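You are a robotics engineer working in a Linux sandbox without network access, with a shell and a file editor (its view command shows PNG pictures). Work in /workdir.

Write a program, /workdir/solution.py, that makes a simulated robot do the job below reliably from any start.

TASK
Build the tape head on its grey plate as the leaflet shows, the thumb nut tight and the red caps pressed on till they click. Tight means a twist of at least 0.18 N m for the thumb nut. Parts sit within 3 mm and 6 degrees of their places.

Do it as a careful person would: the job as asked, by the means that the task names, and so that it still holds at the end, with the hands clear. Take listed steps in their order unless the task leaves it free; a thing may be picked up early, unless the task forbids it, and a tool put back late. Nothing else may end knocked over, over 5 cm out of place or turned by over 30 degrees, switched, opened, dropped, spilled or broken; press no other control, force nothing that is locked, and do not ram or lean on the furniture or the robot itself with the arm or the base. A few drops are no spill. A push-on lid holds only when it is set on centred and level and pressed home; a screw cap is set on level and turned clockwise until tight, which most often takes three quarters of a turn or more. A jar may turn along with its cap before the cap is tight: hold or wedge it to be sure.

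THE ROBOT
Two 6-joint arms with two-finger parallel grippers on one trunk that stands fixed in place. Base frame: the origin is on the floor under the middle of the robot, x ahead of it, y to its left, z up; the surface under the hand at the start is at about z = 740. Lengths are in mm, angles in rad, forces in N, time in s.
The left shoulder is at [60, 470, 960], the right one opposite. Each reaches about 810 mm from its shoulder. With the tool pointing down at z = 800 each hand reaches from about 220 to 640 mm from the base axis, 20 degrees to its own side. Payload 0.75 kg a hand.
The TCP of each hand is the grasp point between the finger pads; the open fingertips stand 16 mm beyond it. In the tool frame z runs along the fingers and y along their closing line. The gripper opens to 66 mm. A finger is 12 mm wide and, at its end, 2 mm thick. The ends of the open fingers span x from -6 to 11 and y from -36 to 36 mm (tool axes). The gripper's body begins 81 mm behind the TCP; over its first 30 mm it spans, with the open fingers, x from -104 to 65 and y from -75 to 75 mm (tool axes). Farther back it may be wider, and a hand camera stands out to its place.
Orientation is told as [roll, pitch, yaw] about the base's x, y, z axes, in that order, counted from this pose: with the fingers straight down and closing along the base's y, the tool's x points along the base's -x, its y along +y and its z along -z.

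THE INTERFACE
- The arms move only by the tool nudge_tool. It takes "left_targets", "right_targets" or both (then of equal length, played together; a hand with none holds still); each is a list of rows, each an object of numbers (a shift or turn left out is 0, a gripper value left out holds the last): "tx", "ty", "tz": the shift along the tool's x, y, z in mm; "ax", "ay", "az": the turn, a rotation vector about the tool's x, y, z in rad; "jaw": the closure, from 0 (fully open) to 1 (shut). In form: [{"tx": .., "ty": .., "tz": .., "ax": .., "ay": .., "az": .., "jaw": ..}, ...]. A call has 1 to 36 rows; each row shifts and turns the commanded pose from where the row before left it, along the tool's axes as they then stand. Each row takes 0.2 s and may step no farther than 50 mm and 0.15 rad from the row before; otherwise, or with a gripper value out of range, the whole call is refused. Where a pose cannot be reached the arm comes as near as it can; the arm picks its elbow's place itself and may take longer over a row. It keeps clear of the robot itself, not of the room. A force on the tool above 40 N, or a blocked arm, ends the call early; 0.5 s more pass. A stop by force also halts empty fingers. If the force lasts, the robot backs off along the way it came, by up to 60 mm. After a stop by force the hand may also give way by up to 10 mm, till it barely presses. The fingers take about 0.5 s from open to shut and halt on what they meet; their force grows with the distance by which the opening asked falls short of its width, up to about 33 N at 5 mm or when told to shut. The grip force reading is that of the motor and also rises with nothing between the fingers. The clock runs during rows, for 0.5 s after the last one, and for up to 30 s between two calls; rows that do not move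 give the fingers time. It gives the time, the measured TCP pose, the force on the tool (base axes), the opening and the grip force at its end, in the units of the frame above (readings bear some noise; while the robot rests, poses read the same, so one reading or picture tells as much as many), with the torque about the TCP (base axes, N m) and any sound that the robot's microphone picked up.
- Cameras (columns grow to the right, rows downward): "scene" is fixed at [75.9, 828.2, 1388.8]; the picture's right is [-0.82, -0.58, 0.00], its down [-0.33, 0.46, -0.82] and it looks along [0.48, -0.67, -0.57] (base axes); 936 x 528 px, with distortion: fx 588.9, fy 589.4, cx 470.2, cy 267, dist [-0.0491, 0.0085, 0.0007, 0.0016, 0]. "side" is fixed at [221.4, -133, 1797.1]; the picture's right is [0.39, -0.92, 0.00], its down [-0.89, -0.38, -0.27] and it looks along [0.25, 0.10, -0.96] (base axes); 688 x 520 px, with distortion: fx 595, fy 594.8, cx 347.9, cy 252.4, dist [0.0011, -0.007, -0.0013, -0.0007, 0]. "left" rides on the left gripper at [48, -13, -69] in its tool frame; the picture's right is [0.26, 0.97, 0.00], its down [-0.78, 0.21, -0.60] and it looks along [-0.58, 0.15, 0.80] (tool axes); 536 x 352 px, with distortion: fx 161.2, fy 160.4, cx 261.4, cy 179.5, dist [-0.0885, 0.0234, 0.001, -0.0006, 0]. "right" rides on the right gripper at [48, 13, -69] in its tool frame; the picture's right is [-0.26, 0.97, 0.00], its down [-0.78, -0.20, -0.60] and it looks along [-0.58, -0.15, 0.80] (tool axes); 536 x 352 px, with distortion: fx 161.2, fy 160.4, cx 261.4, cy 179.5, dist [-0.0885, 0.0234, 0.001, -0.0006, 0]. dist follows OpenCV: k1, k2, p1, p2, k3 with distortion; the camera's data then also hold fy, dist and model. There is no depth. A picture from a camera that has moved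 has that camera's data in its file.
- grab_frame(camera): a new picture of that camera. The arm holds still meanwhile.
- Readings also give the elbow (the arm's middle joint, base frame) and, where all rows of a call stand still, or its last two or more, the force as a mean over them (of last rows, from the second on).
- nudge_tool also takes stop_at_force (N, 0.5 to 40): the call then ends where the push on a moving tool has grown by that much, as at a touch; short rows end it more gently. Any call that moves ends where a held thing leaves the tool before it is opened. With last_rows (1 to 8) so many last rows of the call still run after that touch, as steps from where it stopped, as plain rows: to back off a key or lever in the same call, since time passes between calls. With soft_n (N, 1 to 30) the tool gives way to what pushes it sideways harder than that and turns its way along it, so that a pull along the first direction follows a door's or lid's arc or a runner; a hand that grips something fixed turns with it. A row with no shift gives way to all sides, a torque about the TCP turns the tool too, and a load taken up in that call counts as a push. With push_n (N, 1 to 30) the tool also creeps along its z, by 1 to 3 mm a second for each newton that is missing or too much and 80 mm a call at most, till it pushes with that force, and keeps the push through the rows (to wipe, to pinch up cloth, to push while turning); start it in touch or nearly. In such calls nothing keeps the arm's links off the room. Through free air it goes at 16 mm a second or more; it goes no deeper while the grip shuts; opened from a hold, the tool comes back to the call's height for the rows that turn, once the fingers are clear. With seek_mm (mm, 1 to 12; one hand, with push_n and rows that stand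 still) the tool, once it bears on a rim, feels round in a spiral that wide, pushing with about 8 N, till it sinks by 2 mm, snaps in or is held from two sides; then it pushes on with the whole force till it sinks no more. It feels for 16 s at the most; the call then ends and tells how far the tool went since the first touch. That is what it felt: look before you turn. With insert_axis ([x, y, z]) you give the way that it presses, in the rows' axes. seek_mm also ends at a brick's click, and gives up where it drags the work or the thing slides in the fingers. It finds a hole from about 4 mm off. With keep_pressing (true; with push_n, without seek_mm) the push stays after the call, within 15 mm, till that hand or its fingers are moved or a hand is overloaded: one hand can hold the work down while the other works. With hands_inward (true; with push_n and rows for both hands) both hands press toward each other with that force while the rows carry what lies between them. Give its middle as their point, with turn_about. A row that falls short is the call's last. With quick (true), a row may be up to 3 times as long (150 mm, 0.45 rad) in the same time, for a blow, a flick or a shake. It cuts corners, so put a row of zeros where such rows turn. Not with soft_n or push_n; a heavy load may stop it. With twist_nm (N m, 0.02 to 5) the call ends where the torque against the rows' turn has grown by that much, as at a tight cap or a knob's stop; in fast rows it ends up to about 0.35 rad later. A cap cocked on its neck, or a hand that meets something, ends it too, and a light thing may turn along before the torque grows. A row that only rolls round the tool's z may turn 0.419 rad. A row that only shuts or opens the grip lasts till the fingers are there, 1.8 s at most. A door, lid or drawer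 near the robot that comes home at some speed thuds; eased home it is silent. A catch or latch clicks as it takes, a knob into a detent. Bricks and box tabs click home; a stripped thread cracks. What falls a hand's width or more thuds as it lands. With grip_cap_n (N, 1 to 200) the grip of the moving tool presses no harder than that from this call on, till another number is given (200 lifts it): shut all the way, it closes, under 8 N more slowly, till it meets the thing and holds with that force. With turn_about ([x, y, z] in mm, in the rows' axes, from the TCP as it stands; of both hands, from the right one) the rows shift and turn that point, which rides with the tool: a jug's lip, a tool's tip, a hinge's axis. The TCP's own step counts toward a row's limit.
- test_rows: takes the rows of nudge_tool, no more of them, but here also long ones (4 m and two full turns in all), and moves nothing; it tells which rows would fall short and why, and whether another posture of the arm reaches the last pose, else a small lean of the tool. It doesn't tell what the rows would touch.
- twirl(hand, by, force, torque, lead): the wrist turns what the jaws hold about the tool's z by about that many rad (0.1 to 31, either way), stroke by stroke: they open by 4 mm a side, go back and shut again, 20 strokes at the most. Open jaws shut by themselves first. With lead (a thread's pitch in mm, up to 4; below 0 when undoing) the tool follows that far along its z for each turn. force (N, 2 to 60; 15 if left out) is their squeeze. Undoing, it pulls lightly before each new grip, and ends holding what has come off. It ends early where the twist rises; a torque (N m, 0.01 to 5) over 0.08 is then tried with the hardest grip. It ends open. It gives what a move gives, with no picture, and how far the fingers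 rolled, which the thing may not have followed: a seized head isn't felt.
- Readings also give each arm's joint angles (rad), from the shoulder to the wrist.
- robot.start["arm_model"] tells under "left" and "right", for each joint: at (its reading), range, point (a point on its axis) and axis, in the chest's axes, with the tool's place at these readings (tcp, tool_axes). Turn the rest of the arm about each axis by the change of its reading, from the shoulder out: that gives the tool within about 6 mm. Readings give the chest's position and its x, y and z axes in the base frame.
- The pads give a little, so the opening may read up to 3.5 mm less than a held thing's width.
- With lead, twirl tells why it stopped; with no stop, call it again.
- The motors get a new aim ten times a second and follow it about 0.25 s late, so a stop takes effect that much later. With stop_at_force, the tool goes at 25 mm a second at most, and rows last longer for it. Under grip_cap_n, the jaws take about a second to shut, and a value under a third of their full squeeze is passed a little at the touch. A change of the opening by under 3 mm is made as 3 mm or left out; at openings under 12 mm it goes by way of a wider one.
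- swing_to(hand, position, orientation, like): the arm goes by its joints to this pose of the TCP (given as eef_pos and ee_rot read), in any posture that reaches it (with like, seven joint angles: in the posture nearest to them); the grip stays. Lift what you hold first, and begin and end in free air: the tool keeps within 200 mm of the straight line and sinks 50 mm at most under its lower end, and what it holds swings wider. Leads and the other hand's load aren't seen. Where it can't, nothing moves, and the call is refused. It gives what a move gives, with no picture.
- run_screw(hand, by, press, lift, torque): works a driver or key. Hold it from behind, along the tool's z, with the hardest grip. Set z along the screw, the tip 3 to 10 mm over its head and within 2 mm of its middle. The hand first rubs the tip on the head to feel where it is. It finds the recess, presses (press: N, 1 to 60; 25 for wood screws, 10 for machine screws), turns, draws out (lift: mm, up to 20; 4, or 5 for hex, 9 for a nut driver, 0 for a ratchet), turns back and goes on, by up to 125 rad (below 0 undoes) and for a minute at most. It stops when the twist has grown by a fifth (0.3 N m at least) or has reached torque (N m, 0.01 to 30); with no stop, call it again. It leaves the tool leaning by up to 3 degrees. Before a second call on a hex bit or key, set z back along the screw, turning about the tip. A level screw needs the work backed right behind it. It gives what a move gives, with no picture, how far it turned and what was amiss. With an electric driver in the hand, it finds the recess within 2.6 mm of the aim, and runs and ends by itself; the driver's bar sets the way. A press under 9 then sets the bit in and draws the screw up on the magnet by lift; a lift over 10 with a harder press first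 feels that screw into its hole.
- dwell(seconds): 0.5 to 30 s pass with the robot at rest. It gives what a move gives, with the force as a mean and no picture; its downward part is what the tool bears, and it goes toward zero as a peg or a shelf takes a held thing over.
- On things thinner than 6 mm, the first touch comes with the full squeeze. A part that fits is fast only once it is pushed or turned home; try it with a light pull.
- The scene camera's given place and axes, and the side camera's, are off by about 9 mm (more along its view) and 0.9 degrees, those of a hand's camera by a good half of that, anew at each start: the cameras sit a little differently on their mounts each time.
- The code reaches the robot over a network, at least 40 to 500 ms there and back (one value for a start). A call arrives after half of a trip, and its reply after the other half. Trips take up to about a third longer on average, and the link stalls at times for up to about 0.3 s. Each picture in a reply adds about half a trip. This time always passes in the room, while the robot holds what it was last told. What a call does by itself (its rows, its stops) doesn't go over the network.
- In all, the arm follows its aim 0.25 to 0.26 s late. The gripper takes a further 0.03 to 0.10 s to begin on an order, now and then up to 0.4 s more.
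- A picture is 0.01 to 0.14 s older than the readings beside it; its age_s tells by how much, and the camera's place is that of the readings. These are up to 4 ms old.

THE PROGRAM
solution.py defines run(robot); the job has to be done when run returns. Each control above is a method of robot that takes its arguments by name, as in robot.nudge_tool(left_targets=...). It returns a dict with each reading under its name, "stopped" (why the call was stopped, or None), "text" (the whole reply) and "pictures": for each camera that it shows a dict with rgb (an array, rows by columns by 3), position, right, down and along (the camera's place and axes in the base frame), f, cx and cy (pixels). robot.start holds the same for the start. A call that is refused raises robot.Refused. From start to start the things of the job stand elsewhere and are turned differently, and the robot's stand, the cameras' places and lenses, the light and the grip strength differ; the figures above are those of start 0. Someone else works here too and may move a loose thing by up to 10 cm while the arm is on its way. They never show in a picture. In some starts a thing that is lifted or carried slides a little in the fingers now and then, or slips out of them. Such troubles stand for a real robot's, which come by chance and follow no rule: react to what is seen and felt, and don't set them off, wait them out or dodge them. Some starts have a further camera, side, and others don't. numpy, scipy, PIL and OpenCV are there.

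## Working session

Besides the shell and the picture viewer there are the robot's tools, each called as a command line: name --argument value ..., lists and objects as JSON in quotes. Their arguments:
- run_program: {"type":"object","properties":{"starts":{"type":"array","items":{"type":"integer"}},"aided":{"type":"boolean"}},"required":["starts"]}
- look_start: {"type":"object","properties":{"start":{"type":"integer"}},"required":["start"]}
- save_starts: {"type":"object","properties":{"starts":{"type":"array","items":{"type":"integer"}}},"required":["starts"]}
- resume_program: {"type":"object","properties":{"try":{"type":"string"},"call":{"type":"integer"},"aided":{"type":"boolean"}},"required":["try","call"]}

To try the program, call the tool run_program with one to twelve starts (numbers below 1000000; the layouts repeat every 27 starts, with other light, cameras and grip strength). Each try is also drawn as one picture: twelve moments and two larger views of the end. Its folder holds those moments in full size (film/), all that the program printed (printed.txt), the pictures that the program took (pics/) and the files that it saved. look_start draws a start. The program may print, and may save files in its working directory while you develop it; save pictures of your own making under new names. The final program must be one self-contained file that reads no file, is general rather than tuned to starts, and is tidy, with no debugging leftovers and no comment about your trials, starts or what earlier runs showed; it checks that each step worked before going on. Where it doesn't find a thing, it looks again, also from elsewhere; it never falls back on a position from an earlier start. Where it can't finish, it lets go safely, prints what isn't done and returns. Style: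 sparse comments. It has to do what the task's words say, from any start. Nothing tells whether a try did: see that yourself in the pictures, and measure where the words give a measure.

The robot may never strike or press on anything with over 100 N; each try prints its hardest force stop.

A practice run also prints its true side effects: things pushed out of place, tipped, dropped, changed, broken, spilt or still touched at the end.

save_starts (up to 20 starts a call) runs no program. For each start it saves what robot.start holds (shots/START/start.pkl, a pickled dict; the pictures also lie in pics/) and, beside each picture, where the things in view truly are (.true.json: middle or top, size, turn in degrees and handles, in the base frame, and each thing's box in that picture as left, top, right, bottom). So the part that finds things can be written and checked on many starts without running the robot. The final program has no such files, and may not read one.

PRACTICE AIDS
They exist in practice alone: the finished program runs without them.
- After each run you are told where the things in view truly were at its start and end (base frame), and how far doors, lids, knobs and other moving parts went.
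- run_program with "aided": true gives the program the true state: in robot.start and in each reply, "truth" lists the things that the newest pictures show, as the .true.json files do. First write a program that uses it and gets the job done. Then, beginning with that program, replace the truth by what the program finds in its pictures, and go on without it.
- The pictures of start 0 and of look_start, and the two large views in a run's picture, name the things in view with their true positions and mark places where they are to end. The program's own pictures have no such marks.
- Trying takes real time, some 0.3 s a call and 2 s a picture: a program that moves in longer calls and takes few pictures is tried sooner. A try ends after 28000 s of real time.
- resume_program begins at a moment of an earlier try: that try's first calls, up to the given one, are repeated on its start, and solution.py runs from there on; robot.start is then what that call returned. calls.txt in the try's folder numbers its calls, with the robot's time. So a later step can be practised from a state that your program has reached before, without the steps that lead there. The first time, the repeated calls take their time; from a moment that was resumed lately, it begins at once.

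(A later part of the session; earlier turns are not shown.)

```bash
cd /workdir; f=$(ls -d runs/037*)/steps.txt; paste <(head -95 $f) <(tail -95 $f) | sed 's/miss\*10/m/g' | cut -c1-170
```

```text
mid [ 271  139  329]	far [ 255   36  365]
tx+ aim [   0   -2    2   -1] q [   0   -1    3   -2] m [ -18  113   35]	tx+ aim [   0   -3    5   -2] q [  -0    0   -1    2] m [  -5   64   17]
tx+ aim [   0   -4    5   -1] q [   0   -1    3   -2] m [ -24  111   34]	tx+ aim [   0   -6   11   -5] q [  -0    0   -1    2] m [ -10   64   17]
tx+ aim [  -0   -5    7   -2] q [   0   -5    6   -2] m [ -19  106   34]	tx+ aim [   0  -10   16   -7] q [  -0   -1    7   -5] m [ -17   81   17]
tx+ aim [  -0   -7    9   -2] q [   1   -5    8   -2] m [ -22  109   35]	tx+ aim [   0  -13   22   -9] q [   0   -1    9   -5] m [ -21   86   19]
tx+ aim [  -0   -9   11   -3] q [   1   -7   11   -5] m [ -26  113   33]	tx+ aim [   0  -16   27  -11] q [   0   -1    9   -5] m [ -26   86   19]
tx+ aim [  -0  -11   14   -3] q [   1   -8   12   -6] m [ -26  111   33]	tx+ aim [   0  -19   32  -13] q [   0   -1    9   -5] m [ -31   86   19]
tx+ aim [  -0  -12   16   -4] q [   1  -12   15   -6] m [ -22  105   32]	tx+ aim [   0  -22   37  -15] q [   0   -2   11   -5] m [ -34   89   20]
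tx+ aim [  -0  -14   18   -4] q [   1  -12   17   -6] m [ -24  112   34]	tx+ aim [   0  -25   42  -17] q [   0   -2   20   -7] m [ -34  113   27]
tx+ aim [  -0  -16   20   -5] q [   1  -17   20   -6] m [ -18  101   32]	tx+ aim [   0  -28   47  -19] q [  -0   -2   23   -7] m [ -35  120   30]
tx+ aim [  -0  -17   23   -5] q [   1  -17   22   -6] m [ -20  104   33]	tx+ aim [   0  -31   52  -21] q [  -0   -5   41  -15] m [ -32  156   37]
tx+ aim [  -0  -19   25   -6] q [   0  -22   24   -6] m [ -15   91   30]	tx+ aim [   0  -34   57  -23] q [   0   -9   46  -16] m [ -30  154   38]
tx+ aim [  -0  -21   27   -6] q [   1  -22   27   -7] m [ -16  100   33]	tx+ aim [   0  -37   62  -25] q [   0  -12   50  -17] m [ -29  149   37]
tx+ aim [  -0  -23   29   -7] q [   1  -24   29   -7] m [ -16  102   34]	tx+ aim [   0  -40   67  -27] q [   0  -12   53  -19] m [ -34  157   38]
tx+ aim [  -0  -24   32   -7] q [   1  -26   33   -9] m [ -15  105   33]	tx+ aim [   0  -43   72  -29] q [   0  -16   58  -21] m [ -34  155   38]
tx- aim [  -0  -23   29   -7] q [   1  -26   33   -9] m [ -10  104   33]	tx- aim [   0  -40   67  -27] q [   0  -17   62  -24] m [ -30  159   37]
tx- aim [  -0  -21   27   -6] q [   1  -26   33   -9] m [  -5  104   33]	tx- aim [   0  -37   62  -25] q [   0  -17   62  -24] m [ -24  158   37]
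tx- aim [  -0  -19   25   -6] q [   1  -26   33   -9] m [  -1  103   32]	tx- aim [   0  -34   57  -23] q [   0  -17   61  -24] m [ -19  157   36]
tx- aim [  -0  -17   23   -5] q [   1  -26   33   -9] m [   4  102   32]	tx- aim [   0  -31   52  -21] q [  -0  -16   51  -19] m [ -18  133   32]
tx- aim [  -0  -16   20   -5] q [   2  -26   31   -9] m [   6   99   31]	tx- aim [   0  -28   47  -19] q [   0  -17   51  -19] m [ -11  128   31]
tx- aim [  -0  -14   18   -4] q [   2  -26   28   -8] m [   5   87   28]	tx- aim [   0  -25   42  -17] q [  -0  -17   49  -19] m [  -7  123   29]
tx- aim [  -0  -12   16   -4] q [   2  -26   26   -9] m [   6   80   25]	tx- aim [   0  -22   37  -15] q [   0  -16   44  -16] m [  -3  111   28]
tx- aim [  -0  -11   14   -3] q [   3  -26   24   -9] m [   8   78   24]	tx- aim [   0  -19   32  -13] q [  -0  -16   34  -12] m [  -2   85   22]
tx- aim [  -0   -9   11   -3] q [   3  -26   24   -9] m [  13   77   24]	tx- aim [   0  -16   27  -11] q [   0  -14   27  -12] m [  -5   74   17]
tx- aim [  -0   -7    9   -2] q [   3  -26   21   -8] m [  12   67   21]	tx- aim [   0  -13   22   -9] q [  -0  -10   18   -8] m [  -6   70   16]
tx- aim [  -0   -5    7   -2] q [   3  -26   21   -8] m [  17   67   21]	tx- aim [   0  -10   16   -7] q [  -0   -9   16   -7] m [  -3   70   17]
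tx- aim [   0   -4    5   -1] q [   3  -26   18   -9] m [  16   59   18]	tx- aim [   0   -6   11   -5] q [  -0   -1   -1    2] m [  -7   57   16]
tx- aim [   0   -2    2   -1] q [   3  -26   17   -7] m [  23   57   19]	tx- aim [   0   -3    5   -2] q [  -0    0   -3    2] m [  -5   58   15]
tx- aim [   0    0    0    0] q [   3  -24   15   -7] m [  22   58   18]	tx- aim [   0    0    0    0] q [  -0   -1   -1    2] m [   3   57   16]
tx- aim [   0    2   -2    1] q [   3  -22   12   -7] m [  20   56   17]	tx- aim [   0    3   -6    2] q [  -0    2   -3    2] m [   3   66   17]
tx- aim [   0    4   -5    1] q [   3  -22   12   -7] m [  25   55   17]	tx- aim [   0    7  -11    5] q [  -0    4   -4    2] m [   4   73   18]
tx- aim [   0    5   -7    2] q [   3  -19   10   -7] m [  23   65   19]	tx- aim [   0   10  -17    7] q [  -0    7  -10    4] m [   1   73   17]
tx- aim [   0    7   -9    2] q [   3  -17    8   -7] m [  20   64   18]	tx- aim [   0   13  -23    9] q [  -0   14  -21    9] m [  -3   75   18]
tx- aim [   0    9  -12    3] q [   3  -17    7   -7] m [  24   63   18]	tx- aim [   0   16  -28   12] q [  -0   15  -22    9] m [   1   75   18]
tx- aim [   0   11  -14    3] q [   3  -14    3   -7] m [  20   64   17]	tx- aim [   0   20  -34   14] q [  -1   20  -33   13] m [  -3   69   16]
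tx- aim [   0   12  -16    4] q [   3  -10   -0   -7] m [  14   68   17]	tx- aim [   0   23  -40   17] q [  -0   30  -54   25] m [  -7   59   17]
tx- aim [   0   14  -19    4] q [   3   -9   -2   -7] m [  16   66   16]	tx- aim [   0   27  -46   19] q [  -1   33  -57   25] m [  -9   68   18]
tx- aim [   0   16  -21    5] q [   3   -8   -2   -7] m [  20   69   17]	tx- aim [   0   30  -52   22] q [  -1   33  -57   25] m [  -4   68   18]
tx- aim [   0   18  -23    6] q [   3   -8   -5   -5] m [  21   59   15]	tx- aim [   0   34  -59   25] q [  -0   40  -69   30] m [ -10   66   17]
rest aim [   0   18  -23    6] q [   3   -8   -6   -4] m [  23   58   16]	rest aim [   0   34  -59   25] q [  -0   41  -71   30] m [ -12   64   16]
rest aim [   0   18  -23    6] q [   3   -7   -7   -4] m [  20   62   17]	rest aim [   0   34  -59   25] q [  -0   40  -71   30] m [ -12   64   16]
rest aim [   0   18  -23    6] q [   3   -7   -7   -4] m [  19   61   17]	rest aim [   0   34  -59   25] q [  -0   40  -71   30] m [ -12   64   16]
tz+ aim [   0   17  -21    3] q [   4   -7   -7   -4] m [  19   53   17]	tz+ aim [   0   32  -52   21] q [  -1   40  -69   30] m [ -11   59   17]
tz+ aim [   0   17  -18    1] q [   4   -6   -8   -4] m [  17   49   17]	tz+ aim [   0   30  -46   17] q [  -1   40  -64   26] m [ -13   68   18]
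tz+ aim [   0   17  -16   -2] q [   4   -5   -8   -4] m [  16   43   17]	tz+ aim [   0   28  -41   13] q [  -1   39  -52   19] m [ -14   88   22]
tz+ aim [   0   17  -13   -4] q [   4   -5   -7   -9] m [   7   38   13]	tz+ aim [   0   26  -35    9] q [  -1   39  -49   16] m [ -17   89   22]
tz+ aim [   0   17  -10   -6] q [   4   -5   -7   -9] m [   7   32   13]	tz+ aim [   0   24  -29    5] q [  -0   39  -47   14] m [ -20   88   22]
tz+ aim [   0   17   -8   -9] q [   5   -5   -6  -13] m [   1   28   10]	tz+ aim [   0   22  -23    1] q [  -1   37  -26    2] m [ -21  129   29]
tz+ aim [   0   16   -5  -11] q [   5   -5   -6  -14] m [  -1   22   10]	tz+ aim [  -0   20  -18   -3] q [  -1   37  -25    0] m [ -24  124   28]
tz+ aim [   0   16   -3  -14] q [   5   -4   -6  -14] m [  -1   17   10]	tz+ aim [  -0   19  -12   -7] q [  -1   36  -19   -5] m [ -27  134   29]
tz+ aim [   0   16   -0  -16] q [   5   -5   -2  -16] m [   3   22   12]	tz+ aim [  -0   17   -7  -10] q [  -1   36  -19   -5] m [ -26  127   29]
tz+ aim [   0   16    2  -18] q [   5   -5    3  -20] m [   4   30   13]	tz+ aim [  -0   15   -1  -14] q [  -1   36  -17   -6] m [ -26  121   29]
tz+ aim [   0   16    5  -21] q [   5   -5    5  -21] m [   5   28   14]	tz+ aim [  -0   14    4  -18] q [  -1   36  -12  -10] m [ -29  129   30]
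tz+ aim [   0   16    7  -23] q [   5   -5    5  -23] m [   3   22   13]	tz+ aim [  -0   12   10  -21] q [  -1   35  -10  -10] m [ -27  123   31]
tz+ aim [   0   16   10  -25] q [   5   -5    8  -27] m [  -1   22   11]	tz+ aim [  -0   10   15  -25] q [  -1   35   -7  -14] m [ -30  124   30]
tz+ aim [   0   16   12  -28] q [   5   -4    8  -28] m [  -3   16   10]	tz+ aim [  -0    9   20  -29] q [  -1   34    7  -21] m [ -28  153   36]
tz+ aim [   0   16   15  -30] q [   5   -4   16  -34] m [  -0   33   12]	tz+ aim [  -0    7   25  -32] q [  -1   34    7  -22] m [ -30  145   35]
tz+ aim [   0   15   17  -32] q [   5   -3   17  -34] m [   0   33   14]	tz+ aim [  -0    6   30  -36] q [  -1   32   20  -31] m [ -32  165   37]
tz+ aim [   0   15   20  -35] q [   5   -3   19  -35] m [   2   33   15]	tz+ aim [  -0    4   35  -39] q [  -1   31   27  -36] m [ -33  176   39]
tz+ aim [   0   15   22  -37] q [   5   -3   22  -39] m [   2   37   15]	tz+ aim [  -0    3   40  -43] q [  -1   31   27  -36] m [ -34  167   38]
tz+ aim [   0   15   24  -40] q [   5   -3   24  -41] m [   1   34   15]	tz+ aim [  -0    1   45  -46] q [  -1   30   31  -40] m [ -35  165   37]
tz+ aim [   0   15   27  -42] q [   7   -3   27  -44] m [   1   38   15]	tz+ aim [  -0   -0   50  -50] q [  -1   23   44  -45] m [ -22  163   38]
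tz- aim [   0   15   24  -40] q [   7   -3   27  -44] m [   1   45   15]	tz- aim [  -0    1   45  -46] q [  -1   23   44  -45] m [ -22  168   38]
tz- aim [   0   15   22  -37] q [   7   -3   27  -44] m [   1   53   15]	tz- aim [  -0    3   40  -43] q [  -1   22   44  -45] m [ -22  175   38]
tz- aim [   0   15   20  -35] q [   7   -3   27  -44] m [   1   60   15]	tz- aim [  -0    4   35  -39] q [  -1   22   44  -45] m [ -22  180   38]
tz- aim [   0   15   17  -32] q [   7   -3   27  -42] m [   5   67   17]	tz- aim [  -0    6   30  -36] q [  -1   22   41  -40] m [ -16  179   39]
tz- aim [   0   16   15  -30] q [   7   -3   27  -39] m [  11   73   20]	tz- aim [  -0    7   25  -32] q [  -1   22   39  -38] m [ -14  178   39]
tz- aim [   0   16   12  -28] q [   7   -3   27  -39] m [  11   80   20]	tz- aim [  -0    9   20  -29] q [  -1   22   32  -35] m [ -16  165   35]
tz- aim [   0   16   10  -25] q [   7   -3   27  -35] m [  18   85   23]	tz- aim [  -0   10   15  -25] q [  -1   23   14  -24] m [ -15  126   29]
tz- aim [   0   16    7  -23] q [   7   -3   26  -32] m [  22   88   25]	tz- aim [  -0   12   10  -21] q [  -1   23   13  -21] m [  -9  129   31]
tz- aim [   0   16    5  -21] q [   7   -3   22  -30] m [  20   86   24]	tz- aim [  -0   14    4  -18] q [  -1   22   13  -21] m [  -9  134   30]
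tz- aim [   0   16    2  -18] q [   7   -3   17  -26] m [  17   78   23]	tz- aim [  -0   15   -1  -14] q [  -1   23   -3  -13] m [  -9   99   24]
tz- aim [   0   16   -0  -16] q [   7   -3   17  -25] m [  19   83   23]	tz- aim [  -0   17   -7  -10] q [  -1   24  -10  -10] m [ -12   93   21]
tz- aim [   0   16   -3  -14] q [   7   -3   16  -24] m [  17   88   23]	tz- aim [  -0   19  -12   -7] q [  -1   24  -10   -7] m [  -7   99   23]
tz- aim [   0   16   -5  -11] q [   6   -3   13  -23] m [  15   87   22]	tz- aim [  -0   20  -18   -3] q [  -1   24  -10   -7] m [  -7  105   23]
tz- aim [   0   17   -8   -9] q [   6   -3   13  -21] m [  19   93   24]	tz- aim [   0   22  -23    1] q [  -1   25  -17   -1] m [  -2   96   23]
tz- aim [   0   17  -10   -6] q [   6   -3   12  -21] m [  17   98   23]	tz- aim [   0   24  -29    5] q [  -1   24  -17   -1] m [  -3  101   22]
tz- aim [   0   17  -13   -4] q [   7   -3    9  -17] m [  17   95   23]	tz- aim [   0   26  -35    9] q [  -1   27  -38   11] m [  -1   63   16]
tz- aim [   0   17  -16   -2] q [   7   -3    7  -14] m [  21   94   24]	tz- aim [   0   28  -41   13] q [  -1   28  -40   13] m [  -1   68   17]
tz- aim [   0   17  -18    1] q [   6   -3    3  -11] m [  21   91   24]	tz- aim [   0   30  -46   17] q [  -1   28  -40   13] m [  -2   75   17]
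tz- aim [   0   17  -21    3] q [   7   -3   -4   -7] m [  15   77   20]	tz- aim [   0   32  -52   21] q [  -1   30  -49   20] m [   1   66   17]
tz- aim [   0   18  -23    6] q [   7   -3   -6   -6] m [  14   81   20]	tz- aim [   0   34  -59   25] q [  -1   33  -59   26] m [   0   62   16]
tz- aim [   0   18  -26    8] q [   7   -3   -6   -6] m [  14   87   20]	tz- aim [   0   36  -65   29] q [  -1   33  -59   26] m [   0   68   16]
tz- aim [   0   18  -28   10] q [   7   -3  -16    3] m [  14   64   19]	tz- aim [   0   38  -71   33] q [  -1   37  -71   33] m [  -0   60   15]
tz- aim [   0   18  -31   13] q [   7   -3  -16    3] m [  13   70   19]	tz- aim [   0   40  -78   37] q [  -1   43  -85   42] m [  -3   58   16]
tz- aim [   0   18  -34   15] q [   7   -3  -18    7] m [  17   72   21]	tz- aim [   0   43  -84   41] q [  -1   43  -85   42] m [  -4   66   16]
tz- aim [   0   19  -36   18] q [   7   -3  -18    7] m [  17   79   21]	tz- aim [   0   45  -91   46] q [  -1   43  -85   42] m [  -4   73   16]
tz- aim [   0   19  -39   20] q [   7   -3  -21   10] m [  19   78   22]	tz- aim [   0   47  -97   50] q [  -1   49  -99   53] m [  -3   69   18]
tz- aim [   0   19  -42   22] q [   7   -3  -23   12] m [  19   77   21]	tz- aim [   0   50 -104   55] q [  -1   49 -101   53] m [  -4   74   18]
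tz- aim [   0   19  -44   25] q [   7   -2  -30   15] m [  12   66   18]	tz- aim [   0   52 -111   59] q [  -1   49  -99   51] m [  -5   83   17]
tz- aim [   0   20  -47   27] q [   7   -2  -32   19] m [  15   69   20]	tz- aim [   0   55 -119   64] q [  -1   49 -101   53] m [  -4   87   18]
tz- aim [   0   20  -50   30] q [   7   -2  -32   19] m [  15   75   20]	tz- aim [   0   58 -126   68] q [  -1   51 -111   61] m [   2   75   17]
rest aim [   0   20  -50   30] q [   7   -2  -32   19] m [  15   74   19]	rest aim [   0   58 -126   68] q [  -1   53 -115   63] m [  -1   72   17]
rest aim [   0   20  -50   30] q [   7   -2  -34   19] m [  12   71   18]	rest aim [   0   58 -126   68] q [  -1   53 -115   63] m [  -1   72   17]
rest aim [   0   20  -50   30] q [   7   -2  -34   19] m [  12   70   18]	rest aim [   0   58 -126   68] q [  -1   53 -115   63] m [  -0   71   16]
```

```bash
cd /workdir && cp dev/final_035.py solution.py && md5sum solution.py dev/final_035.py && wc -l src/* && cat dev/build.sh
```

```text
987be945e7c30f99fc3a827aeac6e17c  solution.py
987be945e7c30f99fc3a827aeac6e17c  dev/final_035.py
  174 src/a_geom.py
  102 src/b_things.py
  141 src/c_view.py
  129 src/d_world.py
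  243 src/e_arm.py
   71 src/f_room.py
   65 src/g_plan.py
  178 src/h_find.py
  527 src/j_job.py
   12 src/z_run.py
 1642 total
#!/bin/sh
cd /workdir
if [ -n "$1" ]; then cat src/[a-y]_*.py dev/harness.py dev/$1.py > solution.py; else cat src/[a-z]_*.py | grep -v '#D$' > solution.py; fi
python3 -m py_compile solution.py
```

```bash
cd /workdir && cat src/e_arm.py
```

```text
# ---------------------------------------------------------------- the arms

UPPER_ARM, FOREARM, WRIST = 305.86, 300.03, 199.75
FLANGE = shift(WRIST) @ turn(Y, np.pi / 2)
DOWN = turn(Y, np.pi)
JOINT_LOW = np.array([-3.0, -1.5, 0.2, -2.9, 0.15, -2.9])
JOINT_HIGH = np.array([3.0, 1.41, 2.85, 2.9, 2.12, 2.9])
LEAST_ELBOW = 0.35
MOUNTS = {'left': (48, -12.6, -69.1, -543.6, -418.4, 1264.0), 'right': (48, 12.6, -69.1, -448.3, -582.4, 1758.8)}
ROW_KEYS = ('tx', 'ty', 'tz', 'ax', 'ay', 'az')


def forward(q):
    """The tool's pose from the shoulder. q: yaw, lean of the upper arm, elbow, roll, wrist, twist."""
    return (turn(Z, q[0]) @ turn(Y, q[1] - np.pi / 2) @ shift(UPPER_ARM) @ turn(Y, q[2]) @ shift(FOREARM)
            @ turn(X, q[3]) @ turn(Y, q[4]) @ turn(X, q[5]) @ FLANGE)


def backward(pose):
    pose = pose @ inv(FLANGE)
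    x, y, z = pose[:3, 3]
    cosine = (x * x + y * y + z * z - UPPER_ARM ** 2 - FOREARM ** 2) / (2 * UPPER_ARM * FOREARM)
    elbow = np.arccos(np.clip(cosine, -1, 1))
    yaw = np.arctan2(y, x)
    lean = np.arctan2(np.hypot(x, y), z) - np.arctan2(FOREARM * np.sin(elbow), UPPER_ARM + FOREARM * np.cos(elbow))
    rest = inv(turn(Z, yaw) @ turn(Y, lean + elbow - np.pi / 2)) @ pose
    return np.array([yaw, lean, elbow, np.arctan2(rest[1, 0], -rest[2, 0]), np.arccos(np.clip(rest[0, 0], -1, 1)),
                     np.arctan2(rest[0, 1], rest[0, 2])])


def jacobian(q):
    """Shift (mm) and turn (rad) of the tool per rad of each joint, in the base's axes."""
    here = forward(q)
    return slopes(forward, q, range(6), shift(*here[:3, 3])) / np.array([1, 1, 1, 1e3, 1e3, 1e3])[:, None]


def displaced(q, offset):
    """Joints that shift the tool by about offset while the wrist stays as it is."""
    goal, q = forward(q)[:3, 3] + offset, q.copy()
    for _ in range(5):
        rates = jacobian(q)[:3, :3]
        q[:3] += np.linalg.solve(rates.T @ rates + 1500 * np.eye(3), rates.T @ (goal - forward(q)[:3, 3]))
    return q


def weight_levers(q):
    """Roughly the torque (N m) that the arm's own weight puts on each joint."""
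    upper, fore = np.sin(q[1]), np.sin(q[1] + q[2])
    hand = fore * np.cos(q[4]) + np.cos(q[1] + q[2]) * np.cos(q[3]) * np.sin(q[4])
    return np.array([0, 7.5 * upper + 4 * fore + 0.7 * hand, 4 * fore + 0.7 * hand,
                     -0.7 * fore * np.sin(q[3]) * np.sin(q[4]),
                     0.7 * (fore * np.cos(q[3]) * np.cos(q[4]) + np.cos(q[1] + q[2]) * np.sin(q[4])), 0])


class Linkage:
    """An arm's joint readings, and the errors that lie between them and the true pose of its tool."""

    RESIDUE = np.array([0.5, 0.5, 0.5, 2, 2, 2])

    def __init__(self, world, name):
        self.world, self.name = world, name
        self.side = 1 if name == 'left' else -1
        self.shoulder = shift(60, 470 * self.side, 960 - BENCH)
        self.offsets, self.flex, self.stand, self.tip, self.residue, self.mount = groups = [
            world.new_slots(sigmas) for sigmas in (
                [35, 35, 35, 70, 45, 50], [0.01, 3, 3, 10, 10, 0.01], [3, 3, 4, 6, 6, 3],
                [1, 0.5, 1, 4, 4, 4], self.RESIDUE, [5, 5, 5, 6, 6, 6])]
        self.slots = np.concatenate(groups)
        # The joints' offsets turn the tool by degrees but shift it by millimetres only.
        rates = jacobian(backward(inv(self.shoulder) @ shift(350, 300 * self.side, 150) @ DOWN))[:3] / 1000
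        block = np.ix_(self.offsets, self.offsets)
        world.cover[block] = np.linalg.inv(np.linalg.inv(world.cover[block]) + rates.T @ rates / 7 ** 2)
        self.jaws = Body(None, world.new_slots(np.full(6, 0.01)), self)
        self.looked_from = None

    def read(self, reply):
        """Blends the joint angles with the tool's pose, as both readings bear noise."""
        angles = np.array(reply[self.name + '_joint angles'])[[0, 1, 3, 4, 5, 6]]
        q = angles * (-self.side, 1, 1, -self.side, 1, -self.side) + (0, 0.1955, -0.1957, 0, -0.0005, 0)
        told = shift(*reply[self.name + '_eef_pos']) @ shift(z=-BENCH)
        told[:3, :3] = Rotation.from_euler('xyz', reply[self.name + '_ee_rot']).as_matrix() @ DOWN[:3, :3]
        self.told = told = inv(self.shoulder) @ told
        here, noise = forward(q), np.array([0.2, 0.2, 0.2, 1e-3, 1e-3, 1e-3])
        miss = np.r_[told[:3, 3] - here[:3, 3], as_six(told @ inv(here))[3:] / 1000] / noise
        rates = jacobian(q) / noise[:, None]
        self.q = q + np.linalg.solve(rates.T @ rates + np.eye(6) / 5e-4 ** 2, rates.T @ miss)
        self.opening = reply[self.name + '_gripper_width']
        self.wedges, self.loops = fingers(self.opening)
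        self.jaws.kind = Kind('fingers', 'finger', self.wedges)

    def bend(self, state, q):
        return (state[self.offsets] + state[self.flex] * weight_levers(q)) / 1000

    def pose_at(self, state, q=None):
        q = self.q if q is None else q
        return (self.shoulder @ change(state[self.stand]) @ forward(q + self.bend(state, q))
                @ change(state[self.tip] + state[self.residue]))

    def camera_at(self, state):
        return self.pose_at(state) @ change(state[self.mount] * (1, 1, 1, 0, 0, 0)) @ change(MOUNTS[self.name]) \
            @ change(state[self.mount] * (0, 0, 0, 1, 1, 1))

    def joints_for(self, pose):
        state = self.world.state
        root, tip = self.shoulder @ change(state[self.stand]), change(state[self.tip] + state[self.residue])
        q = backward(inv(root) @ pose @ inv(tip))
        return q - self.bend(state, q - self.bend(state, q))

    def reachable(self, pose):
        """The pose, tilted about the TCP as far as it takes to keep the elbow from straightening."""
        outward = np.arctan2(*(pose[:2, 3] - self.shoulder[:2, 3])[::-1])
        frame = shift(*pose[:3, 3]) @ turn(Z, outward)
        for tilt in np.arange(0, 0.3, 0.005):
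            tilted = frame @ turn(Y, -tilt) @ inv(frame) @ pose
            if self.joints_for(tilted)[2] > LEAST_ELBOW:
                break
        return tilted

    def age(self):
        """The part of the error that no model explains holds only near where it was seen."""
        here = forward(self.q)
        moved = as_six(inv(self.looked_from) @ here) if self.looked_from is not None else np.zeros(6)
        keep = 0.85 * np.exp(-norm(moved[:3]) / 150 - norm(moved[3:]) / 700)
        self.world.loosen(self.residue, self.RESIDUE * np.sqrt(1 - keep ** 2), keep)
        self.looked_from = here


class Stopped(Exception):
    """A move ended early."""


class Arm(Linkage):
    """Moves a linkage. Its joints are soft, so each is aimed past its goal by its sag and friction."""

    FRICTION = np.array([3, 10, 7, 2, 4, 3]) / 1000
    SAG = np.array([0, 1.7, 1.8, 0, 0, 0]) / 1000
    STIFFNESS = np.array([100, 240, 230, 40, 110, 20.0])

    def __init__(self, robot, world, name, sounds):
        super().__init__(world, name)
        self.robot, self.sounds, self.held = robot, sounds, None
        self.trim = np.array([-self.FRICTION, self.FRICTION])
        self.take(robot.start)
        self.aim, self.adrift, self.shut = self.told, False, False

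    @property
    def pose(self):
        return self.world.pose(self)

    def take(self, reply):
        self.read(reply)
        self.reply, self.force = reply, np.array(reply[self.name + '_force'])
        self.sounds.append(str(reply.get('heard') or ''))

    def swing(self, q):
        """An absolute move, after which the commanded pose is known again."""
        aim, self.adrift = forward(q - self.SAG * weight_levers(q)), False
        goal = shift(z=BENCH) @ self.shoulder @ aim
        like = np.insert((q - (0, 0.1955, -0.1957, 0, 0, 0)) * (-self.side, 1, 1, -self.side, 1, -self.side), 2, 0)
        self.take(self.robot.swing_to(
            hand=self.name, position=goal[:3, 3].tolist(), like=like.tolist(),
            orientation=Rotation.from_matrix(goal[:3, :3] @ DOWN[:3, :3]).as_euler('xyz').tolist()))
        self.aim = aim
        self.check()

    def send(self, rows, **options):
        self.take(self.robot.nudge_tool(**{self.name + '_targets': rows}, **options))
        self.check()

    def check(self):
        """A stop, or a row that falls short, leaves the commanded pose known only roughly."""
        if self.reply['stopped'] or 'out of reach' in self.reply['text']:
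            self.aim, self.adrift = self.told, True
        if self.reply['stopped']:
            raise Stopped(self.reply['stopped'])

    def follow(self, path, push=0.0, learn=True):
        """Runs through joint positions, a row each, and ends pushing down with push (N)."""
        if self.adrift:
            self.swing(self.q)
        sense, last, rows = np.zeros(6), self.q, []
        q_before = self.q  #D
        for q in [*path, path[-1]]:
            sense, last = np.clip(sense + (q - last) / 1.5e-3, -1, 1), q
            extra = ((1 - sense) * self.trim[0] + (1 + sense) * self.trim[1]) / 2 - self.SAG * weight_levers(q)
            if push:
                extra = extra - jacobian(q)[Z] / 1000 * push / self.STIFFNESS
            goal, start = forward(q + extra), self.aim
            whole = as_six(inv(start) @ goal)
            count = 1 + int(max(norm(whole[:3]) / 45, norm(whole[3:]) / 140))
            for k in range(count):
                aim = start @ change(whole * (k + 1) / count)
                step = as_six(inv(self.aim) @ aim) / (1, 1, 1, 1e3, 1e3, 1e3)
                rows.append(dict(zip(ROW_KEYS, step.tolist())))
                self.aim = aim
        for first in range(0, len(rows), 36):
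            self.send(rows[first:first + 36])
        if learn and not self.adrift:
            LOG.append((self.name, len(path), sense.copy(), path[-1] - self.q, self.trim.copy(), path[-1] - q_before, self.q.copy()))  #D
            miss = np.clip(path[-1] - self.q, -0.015, 0.015) * (np.abs(sense) > 0.6)
            self.trim += miss * np.where(np.array([sense < 0, sense > 0]), 0.8, 0.3)
            band = np.clip((self.trim[1] - self.trim[0]) / 2, 0.3 * self.FRICTION, 2.5 * self.FRICTION)
            lead = np.where(sense > 0, self.trim[1] - band, self.trim[0] + band)
            self.trim = np.clip([lead - band, lead + band], -0.04, 0.04)

    def slide(self, goal, step=4.0, **options):
        """A straight move of the tool, by step (mm) a row."""
        start = self.pose
        whole = as_six(inv(start) @ self.reachable(goal))
        count = 1 + int(max(norm(whole[:3]), norm(whole[3:]) / 6) / step)
        self.follow([self.joints_for(start @ change(whole * (k + 1) / count)) for k in range(count)], **options)

    def settle(self, goal, within=0.4, tries=5):
        def miss():
            return norm((goal[:3, 3] - self.pose[:3, 3]) * (1, 1, 0.5))

        goal = self.reachable(goal)
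        for _ in range(tries):
            if miss() < within and norm(as_six(inv(goal) @ self.pose)[3:]) < 15 * within:
                break
            self.slide(goal)
        if miss() > 3:
            raise Stopped('the hand does not get to its place')

    def roll(self, by, step=0.4, **options):
        """Turns the last joint alone, clockwise as the tool looks."""
        count = 1 + int(abs(by) / step)
        self.aim = self.aim @ turn(Z, by)
        self.send([{'az': by / count}] * count, **options)

    def twist(self):
        """The torque against a clockwise roll, with the joint's friction in it."""
        return -np.dot(self.reply[self.name + '_moment'], self.told[:3, Z])

    def grip(self, opening):
        self.shut = opening == 0
        self.send([{'jaw': float(np.clip(1 - opening / 66, 0, 1))}])

    def view(self):
        self.age()
        return View(self.robot.grab_frame(camera=self.name)['pictures'][self.name])
```

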